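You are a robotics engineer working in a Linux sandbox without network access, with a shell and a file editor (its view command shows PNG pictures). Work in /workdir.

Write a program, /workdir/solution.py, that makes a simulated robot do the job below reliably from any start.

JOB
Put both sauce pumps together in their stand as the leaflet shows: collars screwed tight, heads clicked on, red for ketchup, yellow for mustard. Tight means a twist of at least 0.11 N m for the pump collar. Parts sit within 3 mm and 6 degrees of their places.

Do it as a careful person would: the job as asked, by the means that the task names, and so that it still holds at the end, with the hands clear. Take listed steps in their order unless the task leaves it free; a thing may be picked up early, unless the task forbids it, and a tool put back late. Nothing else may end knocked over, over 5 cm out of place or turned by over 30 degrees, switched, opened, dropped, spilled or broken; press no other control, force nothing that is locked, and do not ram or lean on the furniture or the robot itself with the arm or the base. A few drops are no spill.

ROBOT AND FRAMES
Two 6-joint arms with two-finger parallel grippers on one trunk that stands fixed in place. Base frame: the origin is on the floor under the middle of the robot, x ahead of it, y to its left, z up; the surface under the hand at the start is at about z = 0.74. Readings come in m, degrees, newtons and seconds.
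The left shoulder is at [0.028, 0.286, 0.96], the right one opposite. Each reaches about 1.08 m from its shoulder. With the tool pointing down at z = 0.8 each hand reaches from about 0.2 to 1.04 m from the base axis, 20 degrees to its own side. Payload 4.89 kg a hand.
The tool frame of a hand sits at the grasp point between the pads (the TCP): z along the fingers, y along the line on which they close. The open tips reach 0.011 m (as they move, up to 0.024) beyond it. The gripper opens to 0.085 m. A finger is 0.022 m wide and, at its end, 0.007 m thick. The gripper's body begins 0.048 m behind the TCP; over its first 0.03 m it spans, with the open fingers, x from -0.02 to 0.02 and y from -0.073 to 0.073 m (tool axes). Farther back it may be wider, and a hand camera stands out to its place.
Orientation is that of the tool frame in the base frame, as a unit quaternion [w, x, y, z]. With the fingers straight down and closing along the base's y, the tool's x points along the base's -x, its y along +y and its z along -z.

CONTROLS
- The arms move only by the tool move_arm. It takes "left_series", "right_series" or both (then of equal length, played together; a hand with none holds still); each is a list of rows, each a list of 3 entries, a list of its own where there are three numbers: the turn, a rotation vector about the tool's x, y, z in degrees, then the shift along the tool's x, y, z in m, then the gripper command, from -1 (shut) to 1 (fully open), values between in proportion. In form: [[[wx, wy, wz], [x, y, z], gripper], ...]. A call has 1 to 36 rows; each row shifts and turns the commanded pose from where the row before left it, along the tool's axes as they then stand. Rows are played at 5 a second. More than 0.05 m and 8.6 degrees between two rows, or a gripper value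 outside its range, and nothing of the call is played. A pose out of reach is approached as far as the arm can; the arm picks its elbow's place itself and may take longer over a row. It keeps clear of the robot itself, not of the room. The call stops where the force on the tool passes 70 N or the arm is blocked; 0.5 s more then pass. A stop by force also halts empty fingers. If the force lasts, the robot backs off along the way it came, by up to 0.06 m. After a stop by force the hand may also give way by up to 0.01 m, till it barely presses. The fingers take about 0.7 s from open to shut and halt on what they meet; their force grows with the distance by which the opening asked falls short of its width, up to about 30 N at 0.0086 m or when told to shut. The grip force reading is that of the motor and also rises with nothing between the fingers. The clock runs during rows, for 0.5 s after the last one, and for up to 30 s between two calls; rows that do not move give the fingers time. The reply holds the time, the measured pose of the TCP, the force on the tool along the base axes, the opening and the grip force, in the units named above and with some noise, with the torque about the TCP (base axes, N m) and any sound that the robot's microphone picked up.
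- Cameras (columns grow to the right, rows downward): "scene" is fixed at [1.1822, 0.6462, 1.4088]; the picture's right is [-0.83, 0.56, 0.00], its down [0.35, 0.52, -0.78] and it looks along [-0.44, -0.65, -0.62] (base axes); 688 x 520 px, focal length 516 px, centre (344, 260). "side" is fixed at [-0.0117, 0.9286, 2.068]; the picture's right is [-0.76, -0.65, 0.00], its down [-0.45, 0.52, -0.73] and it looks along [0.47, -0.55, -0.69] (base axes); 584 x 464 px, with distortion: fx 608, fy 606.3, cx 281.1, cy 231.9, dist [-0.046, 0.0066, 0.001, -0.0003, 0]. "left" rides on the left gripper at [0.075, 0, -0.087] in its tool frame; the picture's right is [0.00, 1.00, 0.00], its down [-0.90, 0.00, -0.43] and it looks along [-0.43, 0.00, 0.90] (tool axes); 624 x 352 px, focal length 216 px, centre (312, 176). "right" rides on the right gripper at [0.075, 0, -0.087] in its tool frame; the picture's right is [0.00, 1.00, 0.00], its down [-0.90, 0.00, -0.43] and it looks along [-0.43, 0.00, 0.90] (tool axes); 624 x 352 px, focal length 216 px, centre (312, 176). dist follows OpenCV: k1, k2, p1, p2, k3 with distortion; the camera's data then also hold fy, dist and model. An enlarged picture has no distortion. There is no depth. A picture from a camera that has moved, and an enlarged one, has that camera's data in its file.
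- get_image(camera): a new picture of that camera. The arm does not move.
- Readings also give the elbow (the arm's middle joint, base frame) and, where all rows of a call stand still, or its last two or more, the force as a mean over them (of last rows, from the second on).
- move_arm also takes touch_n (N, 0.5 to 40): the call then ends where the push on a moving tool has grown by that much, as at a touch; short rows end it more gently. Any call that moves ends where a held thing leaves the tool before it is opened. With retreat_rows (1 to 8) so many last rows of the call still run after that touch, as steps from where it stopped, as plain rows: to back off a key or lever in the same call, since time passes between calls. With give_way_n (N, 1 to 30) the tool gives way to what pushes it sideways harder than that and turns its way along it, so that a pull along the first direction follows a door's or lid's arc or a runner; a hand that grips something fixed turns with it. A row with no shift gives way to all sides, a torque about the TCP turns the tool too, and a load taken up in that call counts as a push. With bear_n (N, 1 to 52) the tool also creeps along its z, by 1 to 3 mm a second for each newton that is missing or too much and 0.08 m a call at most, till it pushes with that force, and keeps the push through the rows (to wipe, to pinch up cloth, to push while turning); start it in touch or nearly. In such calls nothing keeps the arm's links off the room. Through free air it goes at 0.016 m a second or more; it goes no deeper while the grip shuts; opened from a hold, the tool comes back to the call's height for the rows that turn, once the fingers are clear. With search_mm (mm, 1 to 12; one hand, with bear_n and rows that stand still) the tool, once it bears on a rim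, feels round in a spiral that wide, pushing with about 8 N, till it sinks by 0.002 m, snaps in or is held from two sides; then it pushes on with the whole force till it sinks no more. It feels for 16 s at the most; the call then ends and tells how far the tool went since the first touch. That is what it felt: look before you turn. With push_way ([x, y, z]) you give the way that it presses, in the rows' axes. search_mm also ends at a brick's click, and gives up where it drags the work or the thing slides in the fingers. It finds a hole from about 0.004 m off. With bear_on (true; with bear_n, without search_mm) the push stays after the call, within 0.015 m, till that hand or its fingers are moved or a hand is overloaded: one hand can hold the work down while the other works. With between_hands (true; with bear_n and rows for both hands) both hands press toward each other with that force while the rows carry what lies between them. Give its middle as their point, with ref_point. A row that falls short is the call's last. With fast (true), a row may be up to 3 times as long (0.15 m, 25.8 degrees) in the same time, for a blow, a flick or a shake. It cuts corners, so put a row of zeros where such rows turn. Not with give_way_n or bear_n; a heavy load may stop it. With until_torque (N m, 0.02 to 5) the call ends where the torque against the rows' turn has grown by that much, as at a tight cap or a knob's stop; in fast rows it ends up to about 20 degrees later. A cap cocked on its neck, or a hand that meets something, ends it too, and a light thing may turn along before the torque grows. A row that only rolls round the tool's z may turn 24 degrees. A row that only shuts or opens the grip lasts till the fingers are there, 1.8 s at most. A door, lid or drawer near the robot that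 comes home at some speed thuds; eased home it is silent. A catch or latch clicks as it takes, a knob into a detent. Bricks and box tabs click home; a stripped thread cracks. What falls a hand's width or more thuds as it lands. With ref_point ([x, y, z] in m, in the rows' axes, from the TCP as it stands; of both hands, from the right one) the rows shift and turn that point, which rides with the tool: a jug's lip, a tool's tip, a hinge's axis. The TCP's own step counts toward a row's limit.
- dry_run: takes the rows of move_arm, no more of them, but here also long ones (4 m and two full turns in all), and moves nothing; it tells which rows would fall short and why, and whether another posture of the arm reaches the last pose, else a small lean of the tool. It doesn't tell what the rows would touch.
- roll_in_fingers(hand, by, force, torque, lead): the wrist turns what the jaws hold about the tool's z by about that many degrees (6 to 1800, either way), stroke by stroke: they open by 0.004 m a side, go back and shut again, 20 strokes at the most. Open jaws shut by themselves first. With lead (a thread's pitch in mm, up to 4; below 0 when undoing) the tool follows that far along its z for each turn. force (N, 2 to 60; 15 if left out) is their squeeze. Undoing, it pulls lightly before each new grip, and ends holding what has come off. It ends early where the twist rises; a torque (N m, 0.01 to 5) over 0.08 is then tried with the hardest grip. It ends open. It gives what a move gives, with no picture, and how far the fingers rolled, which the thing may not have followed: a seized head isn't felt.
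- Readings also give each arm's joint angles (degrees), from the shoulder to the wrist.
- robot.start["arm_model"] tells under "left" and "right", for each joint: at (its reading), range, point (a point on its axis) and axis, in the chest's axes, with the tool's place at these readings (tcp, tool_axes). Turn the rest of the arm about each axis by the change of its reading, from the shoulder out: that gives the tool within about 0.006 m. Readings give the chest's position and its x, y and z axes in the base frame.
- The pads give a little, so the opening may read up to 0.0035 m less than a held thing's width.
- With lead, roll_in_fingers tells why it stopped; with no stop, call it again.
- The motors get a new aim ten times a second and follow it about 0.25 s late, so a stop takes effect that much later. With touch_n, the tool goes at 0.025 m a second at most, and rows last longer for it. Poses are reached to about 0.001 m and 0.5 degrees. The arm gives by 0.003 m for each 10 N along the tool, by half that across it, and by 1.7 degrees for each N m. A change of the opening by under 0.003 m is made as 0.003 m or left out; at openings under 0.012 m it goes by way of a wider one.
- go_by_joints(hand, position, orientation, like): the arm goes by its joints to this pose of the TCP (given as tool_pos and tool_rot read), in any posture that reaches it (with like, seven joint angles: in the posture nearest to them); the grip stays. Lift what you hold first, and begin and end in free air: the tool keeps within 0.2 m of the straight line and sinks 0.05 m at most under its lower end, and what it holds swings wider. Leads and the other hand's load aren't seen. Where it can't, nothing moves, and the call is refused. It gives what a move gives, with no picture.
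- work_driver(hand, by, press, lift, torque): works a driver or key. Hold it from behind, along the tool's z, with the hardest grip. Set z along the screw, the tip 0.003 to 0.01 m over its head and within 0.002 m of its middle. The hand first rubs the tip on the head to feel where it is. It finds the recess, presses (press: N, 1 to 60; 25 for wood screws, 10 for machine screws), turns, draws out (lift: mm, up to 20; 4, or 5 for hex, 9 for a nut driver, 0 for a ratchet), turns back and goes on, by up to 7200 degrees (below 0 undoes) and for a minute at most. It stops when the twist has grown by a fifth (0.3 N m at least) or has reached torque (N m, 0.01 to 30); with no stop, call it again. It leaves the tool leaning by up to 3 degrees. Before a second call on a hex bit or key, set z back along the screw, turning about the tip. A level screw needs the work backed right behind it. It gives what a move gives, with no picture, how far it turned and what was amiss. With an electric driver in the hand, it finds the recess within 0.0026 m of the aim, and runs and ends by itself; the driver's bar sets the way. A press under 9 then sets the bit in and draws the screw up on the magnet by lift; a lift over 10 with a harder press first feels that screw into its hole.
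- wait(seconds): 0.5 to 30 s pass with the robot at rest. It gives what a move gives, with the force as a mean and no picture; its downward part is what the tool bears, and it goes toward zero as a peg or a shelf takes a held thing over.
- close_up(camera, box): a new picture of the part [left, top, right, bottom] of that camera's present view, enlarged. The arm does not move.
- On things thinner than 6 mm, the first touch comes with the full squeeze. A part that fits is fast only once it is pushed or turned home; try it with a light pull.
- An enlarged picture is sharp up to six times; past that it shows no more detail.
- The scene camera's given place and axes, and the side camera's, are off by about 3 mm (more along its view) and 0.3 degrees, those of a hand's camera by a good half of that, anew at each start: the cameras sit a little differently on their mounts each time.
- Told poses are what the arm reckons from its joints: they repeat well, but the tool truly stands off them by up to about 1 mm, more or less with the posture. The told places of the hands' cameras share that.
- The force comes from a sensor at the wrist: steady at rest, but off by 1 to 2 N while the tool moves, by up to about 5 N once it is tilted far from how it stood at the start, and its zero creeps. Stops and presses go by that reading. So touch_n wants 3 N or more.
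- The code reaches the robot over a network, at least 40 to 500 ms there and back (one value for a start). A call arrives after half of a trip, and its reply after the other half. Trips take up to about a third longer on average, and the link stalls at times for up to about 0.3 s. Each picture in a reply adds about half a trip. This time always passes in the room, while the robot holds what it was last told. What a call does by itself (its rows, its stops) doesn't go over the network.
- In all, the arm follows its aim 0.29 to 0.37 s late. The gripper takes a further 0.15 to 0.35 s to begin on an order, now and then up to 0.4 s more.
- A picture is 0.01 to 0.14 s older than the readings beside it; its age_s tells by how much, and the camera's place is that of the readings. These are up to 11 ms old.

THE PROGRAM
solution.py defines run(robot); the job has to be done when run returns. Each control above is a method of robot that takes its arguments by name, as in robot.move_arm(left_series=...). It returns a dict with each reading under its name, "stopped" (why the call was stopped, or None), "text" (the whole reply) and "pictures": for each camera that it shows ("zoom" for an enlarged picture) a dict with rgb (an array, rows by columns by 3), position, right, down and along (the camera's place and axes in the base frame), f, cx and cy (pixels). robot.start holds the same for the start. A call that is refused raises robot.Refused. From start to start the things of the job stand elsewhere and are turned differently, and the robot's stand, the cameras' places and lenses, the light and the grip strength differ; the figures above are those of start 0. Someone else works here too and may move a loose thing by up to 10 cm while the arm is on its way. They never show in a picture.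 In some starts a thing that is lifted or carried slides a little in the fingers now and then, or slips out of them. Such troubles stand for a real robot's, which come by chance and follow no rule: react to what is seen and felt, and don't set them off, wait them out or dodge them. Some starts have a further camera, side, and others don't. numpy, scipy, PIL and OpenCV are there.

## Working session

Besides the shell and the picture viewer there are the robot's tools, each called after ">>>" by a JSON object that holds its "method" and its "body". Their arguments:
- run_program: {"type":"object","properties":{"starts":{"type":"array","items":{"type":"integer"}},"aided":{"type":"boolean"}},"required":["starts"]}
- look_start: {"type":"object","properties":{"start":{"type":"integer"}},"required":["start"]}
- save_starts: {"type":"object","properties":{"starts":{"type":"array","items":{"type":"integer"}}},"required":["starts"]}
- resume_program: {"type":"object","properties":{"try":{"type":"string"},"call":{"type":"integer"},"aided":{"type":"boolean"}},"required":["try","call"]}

Start 0 reads:
time_s: 0.0
left_tool_pos: [0.6416, 0.143, 1.0267]
left_tool_rot: [0.0, 0.0, 1.0, 0.0]
left_force: [0.0, 0.0, 0.0]
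left_ft_torque: [0.0, 0.0, 0.0]
left_finger_gap: 0.0853
left_grip_force: 0.0
left_joint angles: [13.4, 20.4, 0.0, 82.8, 103.3, 90.0, 13.5]
left_elbow: [0.203, 0.3788, 1.3579]
right_tool_pos: [0.6579, -0.4203, 1.027]
right_tool_rot: [0.0, 0.0, 1.0, 0.0]
right_force: [0.0, 0.0, 0.0]
right_ft_torque: [0.0, 0.0, 0.0]
right_finger_gap: 0.0853
right_grip_force: 0.1
right_joint angles: [-13.0, 14.2, 0.0, 91.0, 105.2, 90.0, -13.0]
right_elbow: [0.1631, -0.4372, 1.372]
chest position: [0.0, -0.0, 0.96]
chest axes: [[1.0, 0.0, 0.0], [0.0, 1.0, 0.0], [0.0, 0.0, 1.0]]
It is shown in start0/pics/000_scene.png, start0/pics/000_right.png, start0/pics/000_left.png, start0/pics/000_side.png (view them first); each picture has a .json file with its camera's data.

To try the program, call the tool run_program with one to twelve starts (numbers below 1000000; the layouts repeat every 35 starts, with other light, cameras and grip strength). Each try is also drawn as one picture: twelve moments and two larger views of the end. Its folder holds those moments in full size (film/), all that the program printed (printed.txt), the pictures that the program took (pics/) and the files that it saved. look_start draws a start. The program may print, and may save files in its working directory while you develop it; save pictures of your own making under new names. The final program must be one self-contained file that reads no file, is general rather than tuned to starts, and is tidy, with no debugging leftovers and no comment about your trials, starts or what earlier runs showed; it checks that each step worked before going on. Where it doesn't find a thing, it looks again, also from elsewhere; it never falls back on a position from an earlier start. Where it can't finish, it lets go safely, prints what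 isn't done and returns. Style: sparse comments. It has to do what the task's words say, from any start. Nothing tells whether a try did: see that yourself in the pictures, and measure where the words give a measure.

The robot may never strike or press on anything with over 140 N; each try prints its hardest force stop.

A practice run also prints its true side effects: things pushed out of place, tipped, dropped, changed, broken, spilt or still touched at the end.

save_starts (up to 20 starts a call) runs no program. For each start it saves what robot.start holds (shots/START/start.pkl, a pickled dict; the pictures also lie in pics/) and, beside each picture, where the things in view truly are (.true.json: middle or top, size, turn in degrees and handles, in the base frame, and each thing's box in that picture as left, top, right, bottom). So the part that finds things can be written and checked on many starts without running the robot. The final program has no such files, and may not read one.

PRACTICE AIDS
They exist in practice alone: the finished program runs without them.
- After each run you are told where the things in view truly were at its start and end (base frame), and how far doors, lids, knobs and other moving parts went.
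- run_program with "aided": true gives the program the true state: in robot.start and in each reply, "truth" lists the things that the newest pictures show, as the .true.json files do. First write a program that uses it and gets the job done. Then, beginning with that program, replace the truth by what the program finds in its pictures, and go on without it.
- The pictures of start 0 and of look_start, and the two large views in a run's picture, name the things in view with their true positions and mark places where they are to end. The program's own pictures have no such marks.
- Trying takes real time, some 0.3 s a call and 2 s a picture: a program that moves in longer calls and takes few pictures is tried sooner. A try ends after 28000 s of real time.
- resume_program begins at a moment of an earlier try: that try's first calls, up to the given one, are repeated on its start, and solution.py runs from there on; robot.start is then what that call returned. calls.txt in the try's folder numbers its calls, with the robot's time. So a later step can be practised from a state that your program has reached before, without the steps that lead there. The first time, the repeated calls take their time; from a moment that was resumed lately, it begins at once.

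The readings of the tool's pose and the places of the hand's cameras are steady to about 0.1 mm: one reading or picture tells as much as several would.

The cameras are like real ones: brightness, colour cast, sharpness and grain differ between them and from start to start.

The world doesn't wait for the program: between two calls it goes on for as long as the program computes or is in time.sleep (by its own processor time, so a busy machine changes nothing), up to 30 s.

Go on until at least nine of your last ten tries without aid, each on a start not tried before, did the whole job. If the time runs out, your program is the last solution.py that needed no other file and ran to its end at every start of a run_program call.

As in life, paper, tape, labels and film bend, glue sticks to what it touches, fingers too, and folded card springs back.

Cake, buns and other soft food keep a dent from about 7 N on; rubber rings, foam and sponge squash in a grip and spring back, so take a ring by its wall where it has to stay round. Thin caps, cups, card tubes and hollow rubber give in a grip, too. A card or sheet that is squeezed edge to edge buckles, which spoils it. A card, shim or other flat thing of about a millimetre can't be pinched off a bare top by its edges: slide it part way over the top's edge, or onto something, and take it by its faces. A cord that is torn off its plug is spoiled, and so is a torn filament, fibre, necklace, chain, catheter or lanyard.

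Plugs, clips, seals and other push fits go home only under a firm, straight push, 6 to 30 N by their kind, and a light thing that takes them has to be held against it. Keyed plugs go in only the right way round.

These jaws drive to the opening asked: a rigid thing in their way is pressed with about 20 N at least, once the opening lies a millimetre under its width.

```bash
cd /workdir && ls -laR . | head -50 && nproc && free -g && python3 -c "import numpy, scipy, cv2, PIL; print(numpy.__version__, scipy.__version__, cv2.__version__, PIL.__version__)"; python3 --version; pip list 2>/dev/null
```

```text
.:
total 16
drwxr-xr-x  4 agent agent 4096 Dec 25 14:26 .
drwxr-xr-x 22 root  root  4096 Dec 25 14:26 ..
drwxr-xr-x  2 agent agent 4096 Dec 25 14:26 pics
drwxr-xr-x  3 agent agent 4096 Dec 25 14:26 start0

./pics:
total 8
drwxr-xr-x 2 agent agent 4096 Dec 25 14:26 .
drwxr-xr-x 4 agent agent 4096 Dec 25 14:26 ..

./start0:
total 12
drwxr-xr-x 3 agent agent 4096 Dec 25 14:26 .
drwxr-xr-x 4 agent agent 4096 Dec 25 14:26 ..
drwxr-xr-x 2 agent agent 4096 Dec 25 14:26 pics

./start0/pics:
total 1736
drwxr-xr-x 2 agent agent   4096 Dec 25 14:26 .
drwxr-xr-x 3 agent agent   4096 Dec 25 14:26 ..
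-rw-r--r-- 1 agent agent    197 Jan  1  1970 000_left.json
-rw-r--r-- 1 agent agent 372098 Jan  1  1970 000_left.png
-rw-r--r-- 1 agent agent    197 Jan  1  1970 000_right.json
-rw-r--r-- 1 agent agent 308379 Jan  1  1970 000_right.png
-rw-r--r-- 1 agent agent    198 Jan  1  1970 000_scene.json
-rw-r--r-- 1 agent agent 629482 Jan  1  1970 000_scene.png
-rw-r--r-- 1 agent agent    275 Jan  1  1970 000_side.json
-rw-r--r-- 1 agent agent 436074 Jan  1  1970 000_side.png
2
               total        used        free      shared  buff/cache   available
Mem:               3           0           3           0           0           3
Swap:              0           0           0
2.3.5 1.16.1 4.12.0 12.3.0
Python 3.13.15
```

View /workdir/start0/pics/000_scene.png

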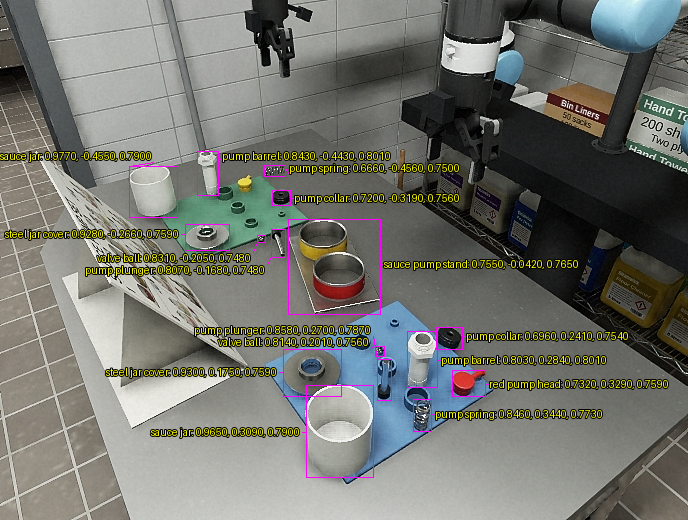

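View /workdir/start0/pics/000_right.png

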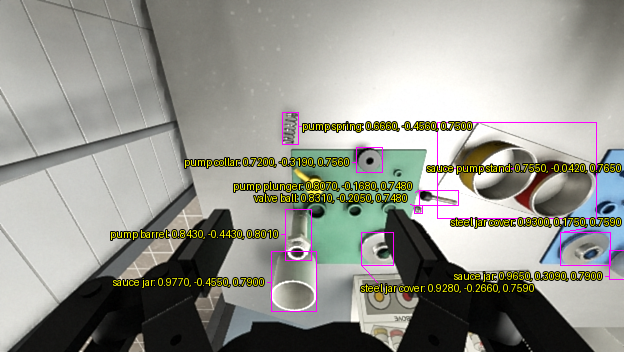

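View /workdir/start0/pics/000_left.png

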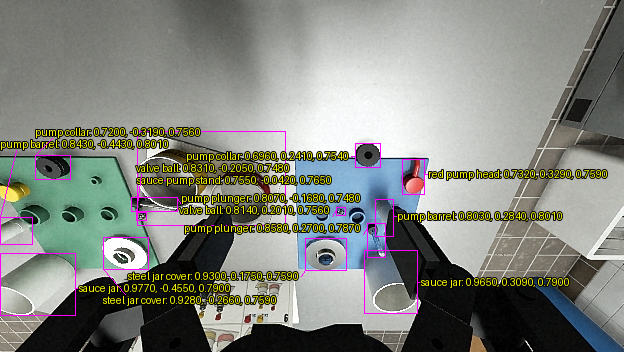

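View /workdir/start0/pics/000_side.png

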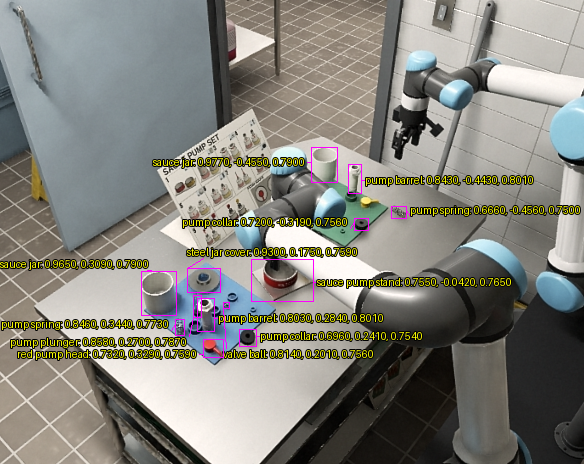

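>>> {"method": "save_starts", "body": {"starts": [0,1,2,3,4,5,6,7,8,9,10,11,12,13,14,15,16,17,18,19]}}

```text
shots/0: start.pkl, pics/000_scene.true.json, pics/000_right.true.json, pics/000_left.true.json, pics/000_side.true.json
shots/1: start.pkl, pics/000_scene.true.json, pics/000_right.true.json, pics/000_left.true.json, pics/000_side.true.json
shots/2: start.pkl, pics/000_scene.true.json, pics/000_right.true.json, pics/000_left.true.json, pics/000_side.true.json
shots/3: start.pkl, pics/000_scene.true.json, pics/000_right.true.json, pics/000_left.true.json, pics/000_side.true.json
shots/4: start.pkl, pics/000_scene.true.json, pics/000_right.true.json, pics/000_left.true.json, pics/000_side.true.json
shots/5: start.pkl, pics/000_scene.true.json, pics/000_right.true.json, pics/000_left.true.json, pics/000_side.true.json
shots/6: start.pkl, pics/000_scene.true.json, pics/000_right.true.json, pics/000_left.true.json, pics/000_side.true.json
shots/7: start.pkl, pics/000_scene.true.json, pics/000_right.true.json, pics/000_left.true.json, pics/000_side.true.json
shots/8: start.pkl, pics/000_scene.true.json, pics/000_right.true.json, pics/000_left.true.json, pics/000_side.true.json
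shots/9: start.pkl, pics/000_scene.true.json, pics/000_right.true.json, pics/000_left.true.json, pics/000_side.true.json
shots/10: start.pkl, pics/000_scene.true.json, pics/000_right.true.json, pics/000_left.true.json, pics/000_side.true.json
shots/11: start.pkl, pics/000_scene.true.json, pics/000_right.true.json, pics/000_left.true.json, pics/000_side.true.json
shots/12: start.pkl, pics/000_scene.true.json, pics/000_right.true.json, pics/000_left.true.json, pics/000_side.true.json
shots/13: start.pkl, pics/000_scene.true.json, pics/000_right.true.json, pics/000_left.true.json, pics/000_side.true.json
shots/14: start.pkl, pics/000_scene.true.json, pics/000_right.true.json, pics/000_left.true.json, pics/000_side.true.json
shots/15: start.pkl, pics/000_scene.true.json, pics/000_right.true.json, pics/000_left.true.json, pics/000_side.true.json
shots/16: start.pkl, pics/000_scene.true.json, pics/000_right.true.json, pics/000_left.true.json, pics/000_side.true.json
shots/17: start.pkl, pics/000_scene.true.json, pics/000_right.true.json, pics/000_left.true.json, pics/000_side.true.json
shots/18: start.pkl, pics/000_scene.true.json, pics/000_right.true.json, pics/000_left.true.json, pics/000_side.true.json
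shots/19: start.pkl, pics/000_scene.true.json, pics/000_right.true.json, pics/000_left.true.json, pics/000_side.true.json
```

```bash
cd /workdir && cat start0/pics/*.json; ls -R shots | head -40
```

```text
{"position": [0.5655, 0.1427, 1.1134], "right": [0.0001, 1.0, -0.0002], "down": [0.9021, -0.0001, 0.4314], "along": [0.4314, -0.0002, -0.9021], "f": 215.8, "cx": 312.0, "cy": 176.0, "age_s": 0.042}{"position": [0.5832, -0.4205, 1.1148], "right": [0.0004, 1.0, 0.0001], "down": [0.9022, -0.0004, 0.4312], "along": [0.4312, -0.0001, -0.9022], "f": 215.8, "cx": 312.0, "cy": 176.0, "age_s": 0.024}{"position": [1.1822, 0.6462, 1.4088], "right": [-0.8293, 0.5589, 0.0], "down": [0.3475, 0.5156, -0.7832], "along": [-0.4377, -0.6495, -0.6218], "f": 516.1, "cx": 344.0, "cy": 260.0, "age_s": 0.039}{"position": [-0.0117, 0.9286, 2.068], "right": [-0.759, -0.6511, 0.0], "down": [-0.4468, 0.5208, -0.7274], "along": [0.4736, -0.5521, -0.6862], "f": 608.0, "cx": 281.1, "cy": 231.9, "fy": 606.3, "dist": [-0.046, 0.0066, 0.001, -0.0003, 0], "model": "radial", "age_s": 0.033}shots:
0
1
10
11
12
13
14
15
16
17
18
19
2
3
4
5
6
7
8
9

shots/0:
pics
start.pkl

shots/0/pics:
000_left.json
000_left.png
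000_left.true.json
000_right.json
000_right.png
000_right.true.json
000_scene.json
000_scene.png
000_scene.true.json
000_side.json
000_side.png
000_side.true.json
```

>>> {"method": "save_starts", "body": {"starts": [20,21,22,23,24,25,26,27,28,29,30,31,32,33,34]}}

```text
shots/20: start.pkl, pics/000_scene.true.json, pics/000_right.true.json, pics/000_left.true.json, pics/000_side.true.json
shots/21: start.pkl, pics/000_scene.true.json, pics/000_right.true.json, pics/000_left.true.json, pics/000_side.true.json
shots/22: start.pkl, pics/000_scene.true.json, pics/000_right.true.json, pics/000_left.true.json, pics/000_side.true.json
shots/23: start.pkl, pics/000_scene.true.json, pics/000_right.true.json, pics/000_left.true.json, pics/000_side.true.json
shots/24: start.pkl, pics/000_scene.true.json, pics/000_right.true.json, pics/000_left.true.json, pics/000_side.true.json
shots/25: start.pkl, pics/000_scene.true.json, pics/000_right.true.json, pics/000_left.true.json, pics/000_side.true.json
shots/26: start.pkl, pics/000_scene.true.json, pics/000_right.true.json, pics/000_left.true.json, pics/000_side.true.json
shots/27: start.pkl, pics/000_scene.true.json, pics/000_right.true.json, pics/000_left.true.json, pics/000_side.true.json
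shots/28: start.pkl, pics/000_scene.true.json, pics/000_right.true.json, pics/000_left.true.json, pics/000_side.true.json
shots/29: start.pkl, pics/000_scene.true.json, pics/000_right.true.json, pics/000_left.true.json, pics/000_side.true.json
shots/30: start.pkl, pics/000_scene.true.json, pics/000_right.true.json, pics/000_left.true.json, pics/000_side.true.json
shots/31: start.pkl, pics/000_scene.true.json, pics/000_right.true.json, pics/000_left.true.json, pics/000_side.true.json
shots/32: start.pkl, pics/000_scene.true.json, pics/000_right.true.json, pics/000_left.true.json, pics/000_side.true.json
shots/33: start.pkl, pics/000_scene.true.json, pics/000_right.true.json, pics/000_left.true.json, pics/000_side.true.json
shots/34: start.pkl, pics/000_scene.true.json, pics/000_right.true.json, pics/000_left.true.json, pics/000_side.true.json
```

```bash
cd /workdir && cat shots/0/pics/000_scene.true.json; echo; python3 -c "
import pickle
d=pickle.load(open('shots/0/start.pkl','rb'))
for k,v in d.items():
    if k=='pictures':
        for c,p in v.items(): print(c,{a:(b.shape if hasattr(b,'shape') and a=='rgb' else b) for a,b in p.items()})
    else: print(k,repr(v))
"
```

```text
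{"time_s": 0.0, "things": [{"name": "sauce pump stand", "centre": [0.755, -0.042, 0.765], "size": [0.244, 0.128, 0.05], "yaw": -107.0, "tilt": 0, "foot_top_z": [0.74, 0.79], "box": [288, 219, 380, 314]}, {"name": "sauce jar", "centre": [0.965, 0.309, 0.79], "size": [0.088, 0.088, 0.085], "yaw": 76.0, "tilt": 0, "foot_top_z": [0.748, 0.833], "box": [306, 385, 373, 477]}, {"name": "steel jar cover", "centre": [0.93, 0.175, 0.759], "size": [0.092, 0.088, 0.022], "yaw": -90.0, "tilt": 0, "foot_top_z": [0.748, 0.77], "box": [283, 349, 341, 396]}, {"name": "pump barrel", "centre": [0.803, 0.284, 0.801], "size": [0.039, 0.045, 0.106], "yaw": 2.0, "tilt": 0, "foot_top_z": [0.748, 0.854], "box": [407, 331, 437, 387]}, {"name": "valve ball", "centre": [0.814, 0.201, 0.756], "size": [0.016, 0.016, 0.016], "yaw": -21.0, "tilt": 0, "foot_top_z": [0.748, 0.764], "box": [375, 346, 384, 356]}, {"name": "pump spring", "centre": [0.846, 0.344, 0.773], "size": [0.02, 0.02, 0.05], "yaw": -174.0, "tilt": 0, "foot_top_z": [0.748, 0.798], "box": [413, 399, 431, 431]}, {"name": "pump plunger", "centre": [0.858, 0.27, 0.787], "size": [0.021, 0.021, 0.078], "yaw": -95.0, "tilt": 0, "foot_top_z": [0.748, 0.826], "box": [377, 359, 391, 400]}, {"name": "sauce jar", "centre": [0.977, -0.455, 0.79], "size": [0.088, 0.088, 0.085], "yaw": -55.0, "tilt": 0, "foot_top_z": [0.748, 0.833], "box": [129, 166, 177, 217]}, {"name": "steel jar cover", "centre": [0.928, -0.266, 0.759], "size": [0.092, 0.088, 0.022], "yaw": -15.0, "tilt": 0, "foot_top_z": [0.748, 0.77], "box": [185, 224, 229, 250]}, {"name": "pump barrel", "centre": [0.843, -0.443, 0.801], "size": [0.039, 0.045, 0.106], "yaw": 75.0, "tilt": 0, "foot_top_z": [0.748, 0.854], "box": [197, 151, 218, 195]}, {"name": "valve ball", "centre": [0.831, -0.205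, 0.748], "size": [0.016, 0.016, 0.016], "yaw": -21.0, "tilt": 131, "foot_top_z": [0.736, 0.76], "box": [257, 235, 265, 242]}, {"name": "pump spring", "centre": [0.666, -0.456, 0.75], "size": [0.02, 0.02, 0.05], "yaw": 79.0, "tilt": 90, "foot_top_z": [0.735, 0.764], "box": [264, 165, 285, 176]}, {"name": "pump plunger", "centre": [0.807, -0.168, 0.748], "size": [0.021, 0.021, 0.078], "yaw": 1.0, "tilt": 95, "foot_top_z": [0.732, 0.764], "box": [271, 229, 285, 257]}, {"name": "pump collar", "centre": [0.696, 0.241, 0.754], "size": [0.04, 0.038, 0.017], "yaw": 86.0, "tilt": 18, "foot_top_z": [0.74, 0.768], "box": [436, 327, 462, 349]}, {"name": "red pump head", "centre": [0.732, 0.329, 0.759], "size": [0.034, 0.067, 0.022], "yaw": -91.0, "tilt": 0, "foot_top_z": [0.748, 0.77], "box": [452, 370, 485, 396]}, {"name": "pump collar", "centre": [0.72, -0.319, 0.756], "size": [0.04, 0.038, 0.017], "yaw": 151.0, "tilt": 0, "foot_top_z": [0.748, 0.765], "box": [272, 190, 290, 205]}]}
stopped None
text 'time_s: 0.0\nleft_tool_pos: [0.6416, 0.143, 1.0267]\nleft_tool_rot: [0.0, 0.0, 1.0, 0.0]\nleft_force: [0.0, 0.0, 0.0]\nleft_ft_torque: [0.0, 0.0, 0.0]\nleft_finger_gap: 0.0853\nleft_grip_force: 0.0\nleft_joint angles: [13.4, 20.4, 0.0, 82.8, 103.3, 90.0, 13.5]\nleft_elbow: [0.203, 0.3788, 1.3579]\nright_tool_pos: [0.6579, -0.4203, 1.027]\nright_tool_rot: [0.0, 0.0, 1.0, 0.0]\nright_force: [0.0, 0.0, 0.0]\nright_ft_torque: [0.0, 0.0, 0.0]\nright_finger_gap: 0.0853\nright_grip_force: 0.1\nright_joint angles: [-13.0, 14.2, 0.0, 91.0, 105.2, 90.0, -13.0]\nright_elbow: [0.1631, -0.4372, 1.372]\nchest position: [0.0, -0.0, 0.96]\nchest axes: [[1.0, 0.0, 0.0], [0.0, 1.0, 0.0], [0.0, 0.0, 1.0]]'
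time_s 0.0
left_tool_pos [0.6416, 0.143, 1.0267]
left_tool_rot [0.0, 0.0, 1.0, 0.0]
left_force [0.0, 0.0, 0.0]
left_ft_torque [0.0, 0.0, 0.0]
left_finger_gap 0.0853
left_grip_force 0.0
left_joint angles [13.4, 20.4, 0.0, 82.8, 103.3, 90.0, 13.5]
left_elbow [0.203, 0.3788, 1.3579]
right_tool_pos [0.6579, -0.4203, 1.027]
right_tool_rot [0.0, 0.0, 1.0, 0.0]
right_force [0.0, 0.0, 0.0]
right_ft_torque [0.0, 0.0, 0.0]
right_finger_gap 0.0853
right_grip_force 0.1
right_joint angles [-13.0, 14.2, 0.0, 91.0, 105.2, 90.0, -13.0]
right_elbow [0.1631, -0.4372, 1.372]
chest position [0.0, -0.0, 0.96]
chest axes [[1.0, 0.0, 0.0], [0.0, 1.0, 0.0], [0.0, 0.0, 1.0]]
scene {'position': array([1.1822, 0.6462, 1.4088]), 'right': array([-0.8293,  0.5589,  0.    ]), 'down': array([ 0.3475,  0.5156, -0.7832]), 'along': array([-0.4377, -0.6495, -0.6218]), 'f': 516.1, 'cx': 344.0, 'cy': 260.0, 'age_s': 0.039, 'rgb': (520, 688, 3)}
right {'position': array([ 0.5832, -0.4205,  1.1148]), 'right': array([4.e-04, 1.e+00, 1.e-04]), 'down': array([ 9.022e-01, -4.000e-04,  4.312e-01]), 'along': array([ 4.312e-01, -1.000e-04, -9.022e-01]), 'f': 215.8, 'cx': 312.0, 'cy': 176.0, 'age_s': 0.024, 'rgb': (352, 624, 3)}
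left {'position': array([0.5655, 0.1427, 1.1134]), 'right': array([ 1.e-04,  1.e+00, -2.e-04]), 'down': array([ 9.021e-01, -1.000e-04,  4.314e-01]), 'along': array([ 4.314e-01, -2.000e-04, -9.021e-01]), 'f': 215.8, 'cx': 312.0, 'cy': 176.0, 'age_s': 0.042, 'rgb': (352, 624, 3)}
side {'position': array([-0.0117,  0.9286,  2.068 ]), 'right': array([-0.759 , -0.6511,  0.    ]), 'down': array([-0.4468,  0.5208, -0.7274]), 'along': array([ 0.4736, -0.5521, -0.6862]), 'f': 608.0, 'cx': 281.1, 'cy': 231.9, 'fy': 606.3, 'dist': array([-0.046 ,  0.0066,  0.001 , -0.0003,  0.    ]), 'model': 'radial', 'age_s': 0.033, 'rgb': (464, 584, 3)}
arm_model {'left': {'at': [13.45, 20.44, 0.0, 82.79, 103.25, 89.98, 13.46], 'range': [[-170.0, 170.0], [-95.0, 112.0], [0.0, 0.0], [2.0, 164.0], [-66.0, 273.0], [-170.0, 170.0], [-175.0, 175.0]], 'point': [[0.06, 0.42, 0.0], [0.0279, 0.2858, 0.0], [0.0279, 0.2858, 0.0], [0.2027, 0.3787, 0.3982], [0.5739, 0.2899, 0.3085], [0.5443, 0.1664, 0.3085], [0.6416, 0.1431, 0.2086]], 'axis': [[0.0, 0.0, -1.0], [0.2325, 0.9726, 0.0], [0.0, 0.0, 0.0], [0.2325, 0.9726, 0.0], [-0.2325, -0.9726, 0.0], [0.9726, -0.2325, 0.0004], [-0.0003, 0.0004, 1.0]], 'slides': [False, False, False, False, False, False, False], 'tcp': [0.6417, 0.1431, 0.0665], 'tool_axes': [[-1.0, -0.0003, -0.0003], [-0.0003, 1.0, -0.0004], [0.0003, -0.0004, -1.0]]}, 'right': {'at': [-12.99, 14.22, 0.0, 91.01, 105.23, 90.0, -12.98], 'range': [[-170.0, 170.0], [-95.0, 112.0], [0.0, 0.0], [2.0, 164.0], [-66.0, 273.0], [-170.0, 170.0], [-175.0, 175.0]], 'point': [[0.06, -0.42, 0.0], [0.091, -0.2855, 0.0], [0.091, -0.2855, 0.0], [0.1633, -0.4367, 0.412], [0.5318, -0.5217, 0.3091], [0.5604, -0.398, 0.3091], [0.6578, -0.4204, 0.2091]], 'axis': [[0.0, 0.0, 1.0], [0.2249, 0.9744, 0.0], [0.0, 0.0, 0.0],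 [0.2249, 0.9744, 0.0], [-0.2249, -0.9744, 0.0], [-0.9744, 0.2249, -0.0001], [0.0001, 0.0, -1.0]], 'slides': [False, False, False, False, False, False, False], 'tcp': [0.6579, -0.4205, 0.067], 'tool_axes': [[-1.0, 0.0002, -0.0001], [0.0002, 1.0, 0.0], [0.0001, 0.0, -1.0]]}}
```

```bash
cd /workdir && cat > solution.py <<'EOF'
import numpy as np
from PIL import Image
def run(robot):
    r = robot.close_up(camera="side", box=[150,100,300,260])
    Image.fromarray(r['pictures']['zoom']['rgb']).save('leaf_side.png')
    print({k:v for k,v in r['pictures']['zoom'].items() if k!='rgb'}, r['pictures']['zoom']['rgb'].shape)
    print(r['text'])
    r = robot.close_up(camera="scene", box=[260,300,500,490])
    Image.fromarray(r['pictures']['zoom']['rgb']).save('blue.png')
    r = robot.close_up(camera="scene", box=[120,140,330,270])
    Image.fromarray(r['pictures']['zoom']['rgb']).save('green.png')
    r = robot.close_up(camera="scene", box=[270,200,400,320])
    Image.fromarray(r['pictures']['zoom']['rgb']).save('stand.png')
    # tilt the left hand to look ahead
    rows=[[[0,0,0],[0,-0.04,0],1]]*5+[[[0,-7,0],[0,0,0],1]]*6
    r = robot.move_arm(left_series=rows)
    print(r['text'])
    print(r['pictures'].keys())
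    r = robot.get_image(camera='left')
    print(r['text'])
    Image.fromarray(r['pictures']['left']['rgb']).save('l.png')
    for i,b in enumerate([[156,40,468,216],[156,0,468,176],[156,100,468,276]]):
        r = robot.close_up(camera="left", box=b)
        Image.fromarray(r['pictures']['zoom']['rgb']).save(f'l{i}.png')
        print({k:v for k,v in r['pictures']['zoom'].items() if k!='rgb'}, r['pictures']['zoom']['rgb'].shape)
    print(dir(robot))
EOF
python3 - <<'EOF'
from PIL import Image
import os
for g in range(3):
    W=Image.new('RGB',(688*3*2//3*1+688*2//3,520*2//3*3))
    for i in range(12):
        s=g*12+i
        if s>34: break
        im=Image.open(f'/workdir/shots/{s}/pics/000_scene.png').resize((688*2//3,520*2//3),Image.LANCZOS)
        W.paste(im,((i%4)*(688*2//3),(i//4)*(520*2//3)))
    W.save(f'/tmp/m{g}.png')
EOF
```

```text
(no output)
```

>>> {"method": "run_program", "body": {"starts": [0]}}

```text
start 0: the program ran to its end; ended at 6 s after 9 calls; force stops 0; side effects: none; picture: runs/003_start0/film.png
truly, at the start (base frame, m): sauce pump stand middle [0.755, -0.042, 0.765], turned -107.0 degrees; sauce jar middle [0.965, 0.309, 0.79], turned 76.0 degrees; steel jar cover middle [0.93, 0.175, 0.759], turned -90.0 degrees; pump barrel middle [0.803, 0.284, 0.801], turned 2.0 degrees; valve ball middle [0.814, 0.201, 0.756], turned -21.0 degrees; pump spring middle [0.846, 0.344, 0.773], turned -174.0 degrees; pump plunger middle [0.858, 0.27, 0.787], turned -95.0 degrees; sauce jar middle [0.977, -0.455, 0.79], turned -55.0 degrees; steel jar cover middle [0.928, -0.266, 0.759], turned -15.0 degrees; pump barrel middle [0.843, -0.443, 0.801], turned 75.0 degrees; valve ball middle [0.831, -0.205, 0.748],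 turned -21.0 degrees; pump spring middle [0.666, -0.456, 0.75], turned 79.0 degrees; pump plunger middle [0.807, -0.168, 0.748], turned 1.0 degrees; pump collar middle [0.696, 0.241, 0.754], turned 86.0 degrees; red pump head middle [0.732, 0.329, 0.759], turned -91.0 degrees; pump collar middle [0.72, -0.319, 0.756], turned 151.0 degrees
truly, at the end (base frame, m): sauce pump stand middle [0.755, -0.042, 0.765], turned -107.0 degrees; sauce jar middle [0.965, 0.309, 0.79], turned 76.0 degrees; steel jar cover middle [0.93, 0.175, 0.759], turned -90.0 degrees; pump barrel middle [0.803, 0.284, 0.801], turned 2.0 degrees; valve ball middle [0.814, 0.201, 0.756], turned -21.0 degrees; pump spring middle [0.846, 0.344, 0.773], turned -174.0 degrees; pump plunger middle [0.858, 0.27, 0.787], turned -95.0 degrees; sauce jar middle [0.977, -0.455, 0.79], turned -55.0 degrees; steel jar cover middle [0.928, -0.266, 0.759], turned -15.0 degrees; pump barrel middle [0.843, -0.443, 0.801], turned 75.0 degrees; valve ball middle [0.831, -0.205, 0.748], turned -21.0 degrees; pump spring middle [0.666, -0.456, 0.75], turned 79.0 degrees; pump plunger middle [0.807, -0.168, 0.748], turned 1.0 degrees; pump collar middle [0.696, 0.241, 0.754], turned 86.0 degrees; red pump head middle [0.732, 0.329, 0.759], turned -91.0 degrees; pump collar middle [0.72, -0.319, 0.756], turned 151.0 degrees
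{'position': array([-0.0117,  0.9286,  2.068 ]), 'right': array([-0.759 , -0.6511,  0.    ]), 'down': array([-0.4468,  0.5208, -0.7274]), 'along': array([ 0.4736, -0.5521, -0.6862]), 'f': 1742.8, 'cx': 453.5, 'cy': 381.0, 'age_s': 0.053} (462, 584, 3)
2.87 times; it has an f, cx and cy of its own
time_s: 4.7
left_tool_pos: [0.6418, -0.057, 1.0266]
left_tool_rot: [0.357, 0.001, 0.934, 0.0]
left_force: [0.0, -2.9, -0.4]
left_ft_torque: [0.3, 0.01, 0.27]
left_finger_gap: 0.0853
left_grip_force: 0.0
left_joint angles: [36.4, 27.5, 0.0, 91.2, 154.4, 113.3, 28.7]
left_elbow: [0.214, 0.298, 1.337]
right_tool_pos: [0.6578, -0.4201, 1.0269]
right_tool_rot: [0.0, 0.0, 1.0, 0.0]
right_force: [0.0, 1.4, 0.7]
right_ft_torque: [-0.2, 0.0, 0.0]
right_finger_gap: 0.0853
right_grip_force: 0.0
right_joint angles: [-13.0, 14.2, 0.0, 91.0, 105.2, 90.0, -13.0]
right_elbow: [0.1631, -0.4372, 1.372]
left joints allow a turn about the tool's z of: [200.0, -140.0]
chest position: [0.0, -0.0, 0.96]
chest axes: [[1.0, 0.0, 0.0], [0.0, 1.0, 0.0], [0.0, 0.0, 1.0]]
dict_keys([])
taken
{'position': array([ 0.5265, -0.0569,  1.0411]), 'right': array([0.001 , 1.    , 0.0032]), 'down': array([ 0.3846, -0.0033,  0.923 ]), 'along': array([ 9.230e-01,  3.000e-04, -3.846e-01]), 'f': 431.6, 'cx': 312.0, 'cy': 272.0, 'age_s': 0.054} (352, 624, 3)
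{'position': array([ 0.5265, -0.0569,  1.0411]), 'right': array([9.0e-04, 1.0e+00, 3.3e-03]), 'down': array([ 0.3848, -0.0034,  0.923 ]), 'along': array([ 9.230e-01,  5.000e-04, -3.848e-01]), 'f': 431.6, 'cx': 312.0, 'cy': 352.0, 'age_s': 0.044} (352, 624, 3)
{'position': array([ 0.5266, -0.0569,  1.0411]), 'right': array([9.0e-04, 1.0e+00, 3.3e-03]), 'down': array([ 0.3848, -0.0034,  0.923 ]), 'along': array([ 9.230e-01,  5.000e-04, -3.848e-01]), 'f': 431.6, 'cx': 312.0, 'cy': 152.0, 'age_s': 0.027} (352, 624, 3)
['Refused', '__class__', '__delattr__', '__dict__', '__dir__', '__doc__', '__eq__', '__firstlineno__', '__format__', '__ge__', '__getattr__', '__getattribute__', '__getstate__', '__gt__', '__hash__', '__init__', '__init_subclass__', '__le__', '__lt__', '__module__', '__ne__', '__new__', '__reduce__', '__reduce_ex__', '__repr__', '__setattr__', '__sizeof__', '__static_attributes__', '__str__', '__subclasshook__', '__weakref__', '_answer', '_n', 'start']
```

View /tmp/m0.png

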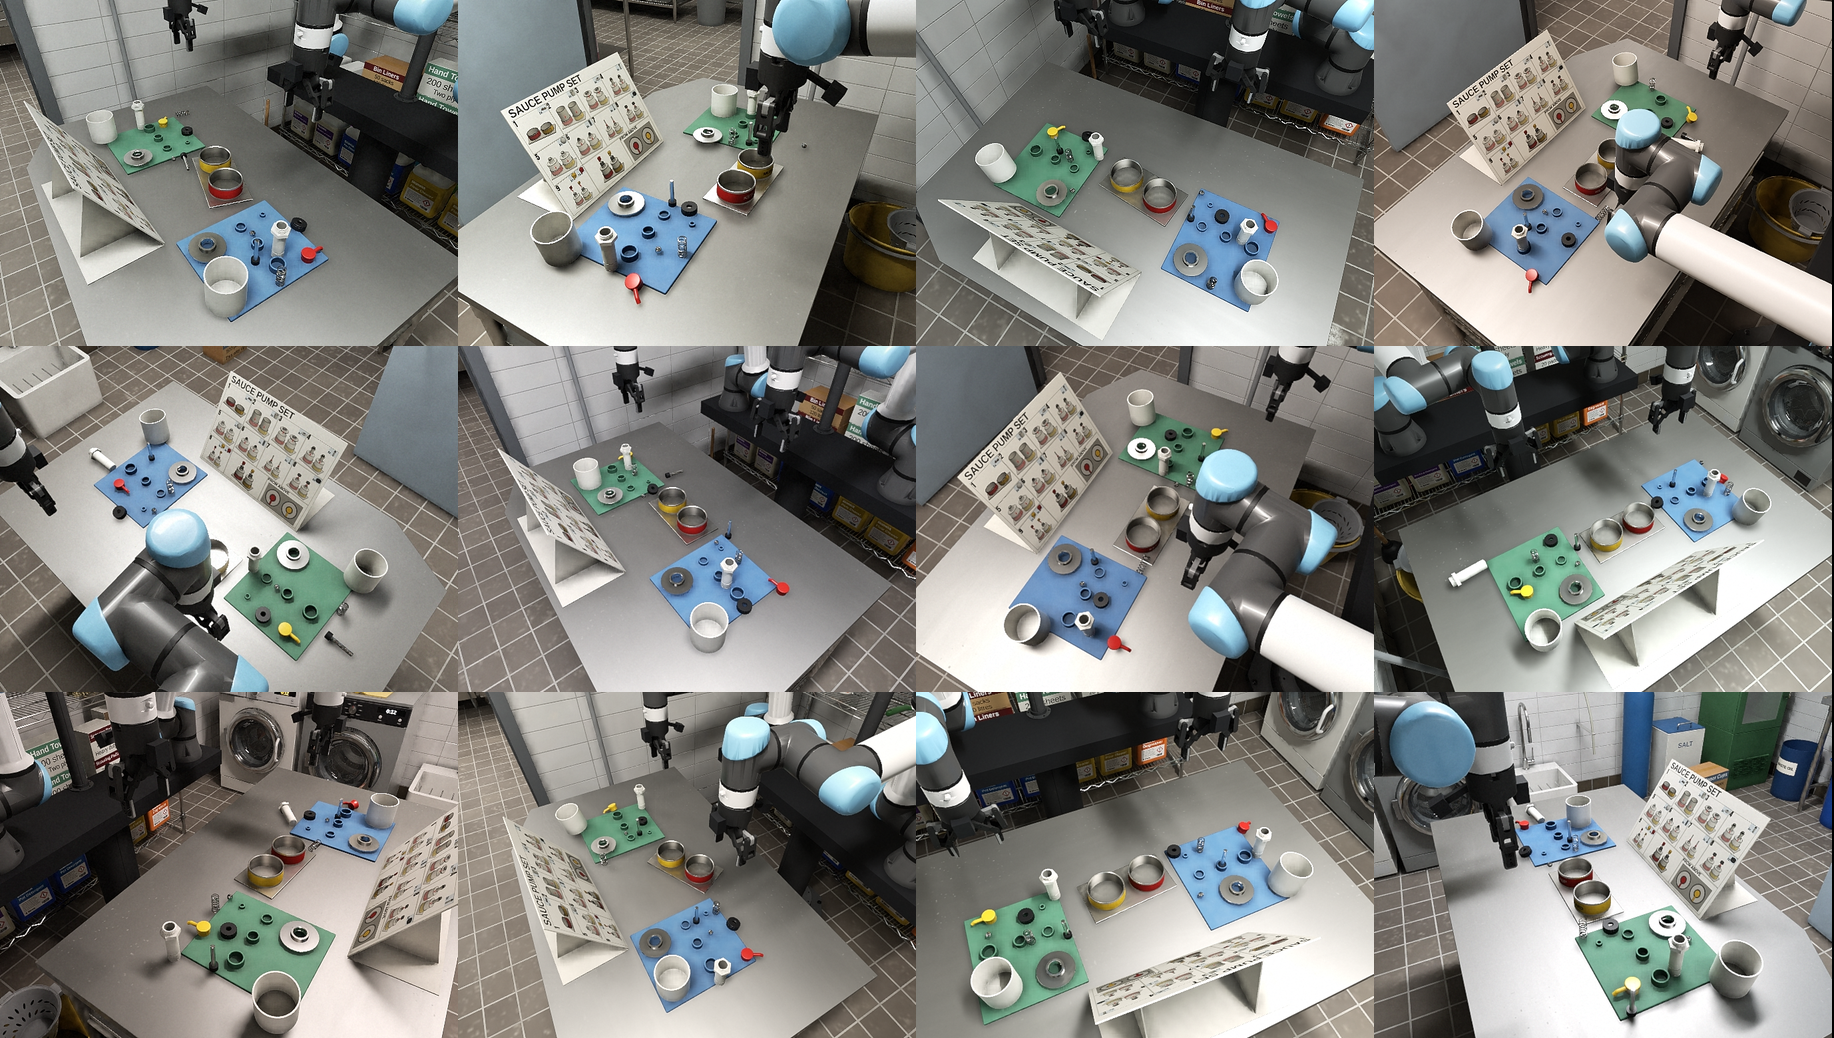

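```bash
cd /workdir && ls -R runs/003_start0; cat runs/003_start0/calls.txt; ls
```

```text
runs/003_start0:
blue.png
calls.txt
film
film.png
green.png
l.png
l0.png
l1.png
l2.png
leaf_side.png
pics
printed.txt
solution.py
stand.png

runs/003_start0/film:
00_0s.png
01_0s.png
02_0s.png
03_5s.png
04_5s.png
05_5s.png
06_5s.png
07_5s.png
08_5s.png
09_6s.png
10_6s.png
11_6s.png

runs/003_start0/pics:
000_left.json
000_left.png
000_right.json
000_right.png
000_scene.json
000_scene.png
000_side.json
000_side.png
001_zoom.json
001_zoom.png
002_zoom.json
002_zoom.png
003_zoom.json
003_zoom.png
004_zoom.json
004_zoom.png
006_left.json
006_left.png
007_zoom.json
007_zoom.png
009_zoom.json
009_zoom.png
010_zoom.json
010_zoom.png
1 0.1 s close_up
2 0.5 s close_up
3 1.0 s close_up
4 1.5 s close_up
5 4.7 s move_arm
6 4.9 s get_image
7 5.2 s close_up
8 5.6 s close_up
9 6.0 s close_up
pics
runs
shots
solution.py
start0
```

View /workdir/runs/003_start0/l.png

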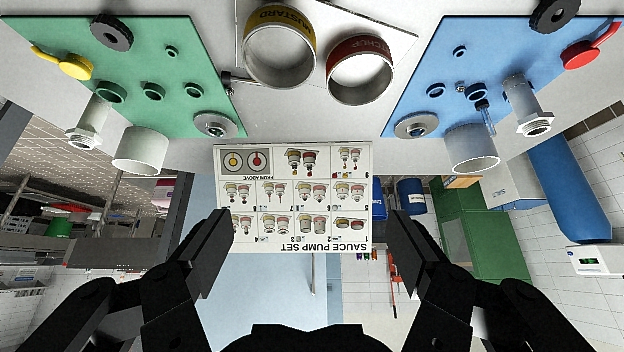

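View /workdir/runs/003_start0/film.png

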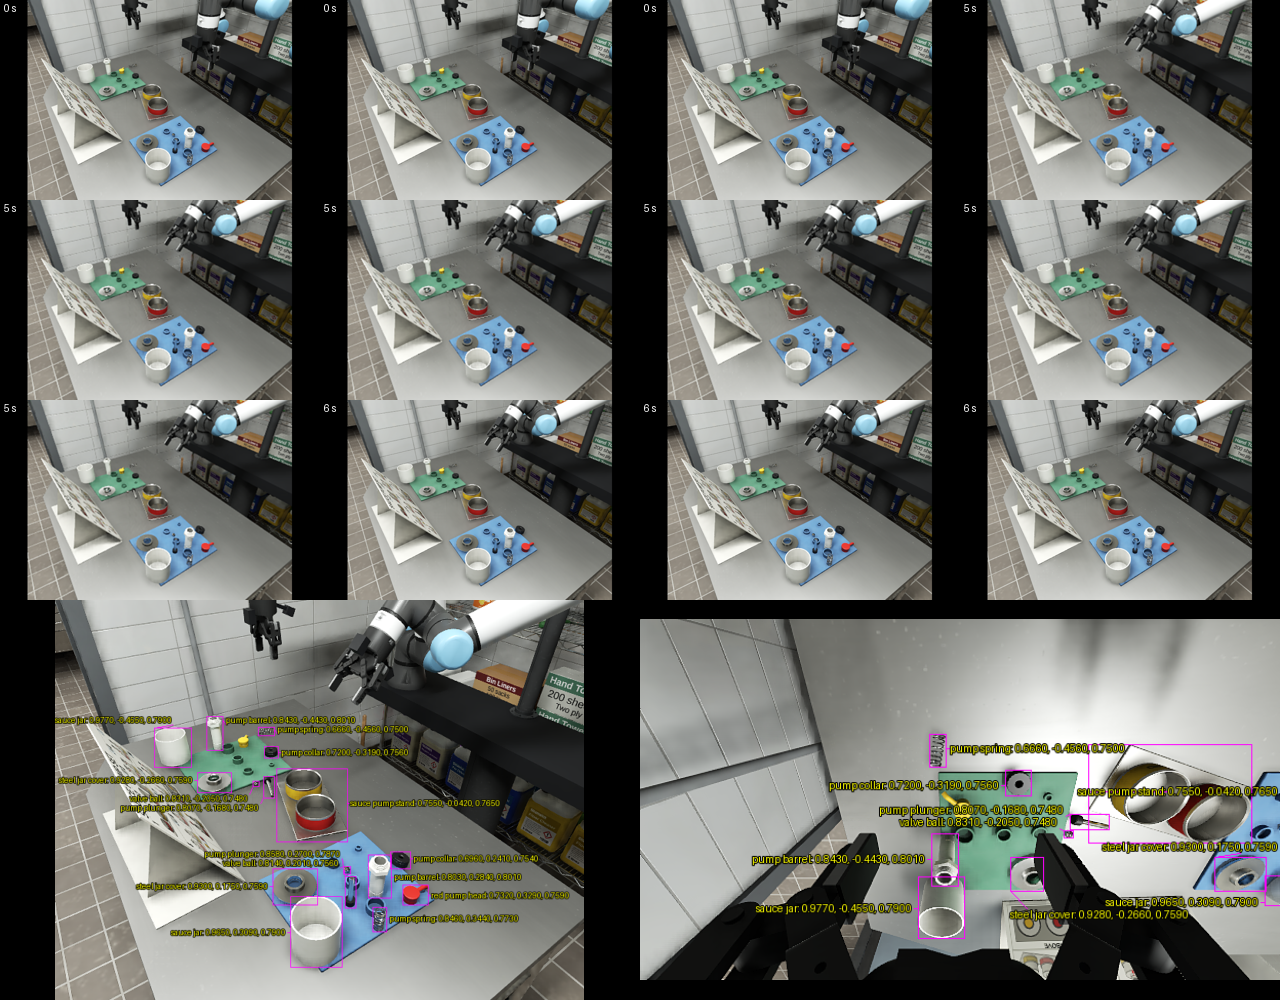

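```bash
cd /workdir && cat > solution.py <<'EOF'
import numpy as np
from PIL import Image
def run(robot):
    rows=[[[0,0,0],[0,-0.04,0],1]]*5+[[[0,-7,0],[0,0,0],1]]*6+[[[0,0,0],[-0.02,0,0.03],1]]*4
    r = robot.move_arm(left_series=rows)
    print(r['text'])
    r = robot.get_image(camera='left')
    Image.fromarray(r['pictures']['left']['rgb']).save('l.png')
    x0,x1,y0,y1=170,410,100,270
    tiles=[]
    for j in range(3):
        row=[]
        for i in range(3):
            b=[160+i*104-26,80+j*59,160+i*104+104-26,80+j*59+59]
            r = robot.close_up(camera="left", box=b)
            row.append(r['pictures']['zoom']['rgb'])
        tiles.append(np.concatenate(row,1))
    Image.fromarray(np.concatenate(tiles,0)[::-1,::-1]).save('leaf.png')
EOF
```

```text
(no output)
```

>>> {"method": "run_program", "body": {"starts": [0]}}

```text
start 0: the program ran to its end; ended at 7 s after 11 calls; force stops 0; side effects: none; picture: runs/004_start0/film.png
truly, at the start (base frame, m): sauce pump stand middle [0.755, -0.042, 0.765], turned -107.0 degrees; sauce jar middle [0.965, 0.309, 0.79], turned 76.0 degrees; steel jar cover middle [0.93, 0.175, 0.759], turned -90.0 degrees; pump barrel middle [0.803, 0.284, 0.801], turned 2.0 degrees; valve ball middle [0.814, 0.201, 0.756], turned -21.0 degrees; pump spring middle [0.846, 0.344, 0.773], turned -174.0 degrees; pump plunger middle [0.858, 0.27, 0.787], turned -95.0 degrees; sauce jar middle [0.977, -0.455, 0.79], turned -55.0 degrees; steel jar cover middle [0.928, -0.266, 0.759], turned -15.0 degrees; pump barrel middle [0.843, -0.443, 0.801], turned 75.0 degrees; valve ball middle [0.831, -0.205, 0.748], turned -21.0 degrees; pump spring middle [0.666, -0.456, 0.75], turned 79.0 degrees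; pump plunger middle [0.807, -0.168, 0.748], turned 1.0 degrees; pump collar middle [0.696, 0.241, 0.754], turned 86.0 degrees; red pump head middle [0.732, 0.329, 0.759], turned -91.0 degrees; pump collar middle [0.72, -0.319, 0.756], turned 151.0 degrees
truly, at the end (base frame, m): sauce pump stand middle [0.755, -0.042, 0.765], turned -107.0 degrees; sauce jar middle [0.965, 0.309, 0.79], turned 76.0 degrees; steel jar cover middle [0.93, 0.175, 0.759], turned -90.0 degrees; pump barrel middle [0.803, 0.284, 0.801], turned 2.0 degrees; valve ball middle [0.814, 0.201, 0.756], turned -21.0 degrees; pump spring middle [0.846, 0.344, 0.773], turned -174.0 degrees; pump plunger middle [0.858, 0.27, 0.787], turned -95.0 degrees; sauce jar middle [0.977, -0.455, 0.79], turned -55.0 degrees; steel jar cover middle [0.928, -0.266, 0.759], turned -15.0 degrees; pump barrel middle [0.843, -0.443, 0.801], turned 75.0 degrees; valve ball middle [0.831, -0.205, 0.748], turned -21.0 degrees; pump spring middle [0.666, -0.456, 0.75], turned 79.0 degrees; pump plunger middle [0.807, -0.168, 0.748], turned 1.0 degrees; pump collar middle [0.696, 0.241, 0.754], turned 86.0 degrees; red pump head middle [0.732, 0.329, 0.759], turned -91.0 degrees; pump collar middle [0.72, -0.319, 0.756], turned 151.0 degrees
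time_s: 3.7
left_tool_pos: [0.7808, -0.0571, 0.9914]
left_tool_rot: [0.358, -0.001, 0.934, 0.0]
left_force: [-0.7, -2.7, 0.0]
left_ft_torque: [0.26, -0.03, 0.24]
left_finger_gap: 0.0853
left_grip_force: 0.0
left_joint angles: [30.0, 42.6, 0.0, 72.0, 152.4, 109.6, 23.3]
left_elbow: [0.305, 0.27, 1.273]
right_tool_pos: [0.6576, -0.4203, 1.0272]
right_tool_rot: [0.0, 0.0, 1.0, 0.0]
right_force: [-0.4, 1.9, -0.1]
right_ft_torque: [-0.25, -0.06, -0.01]
right_finger_gap: 0.0853
right_grip_force: 0.0
right_joint angles: [-13.0, 14.2, 0.0, 91.0, 105.3, 90.0, -13.0]
right_elbow: [0.1631, -0.4372, 1.372]
left joints allow a turn about the tool's z of: [190.0, -150.0]
chest position: [-0.0001, -0.0, 0.96]
chest axes: [[1.0, 0.0, 0.0001], [0.0, 1.0, 0.0], [-0.0001, 0.0, 1.0]]
```

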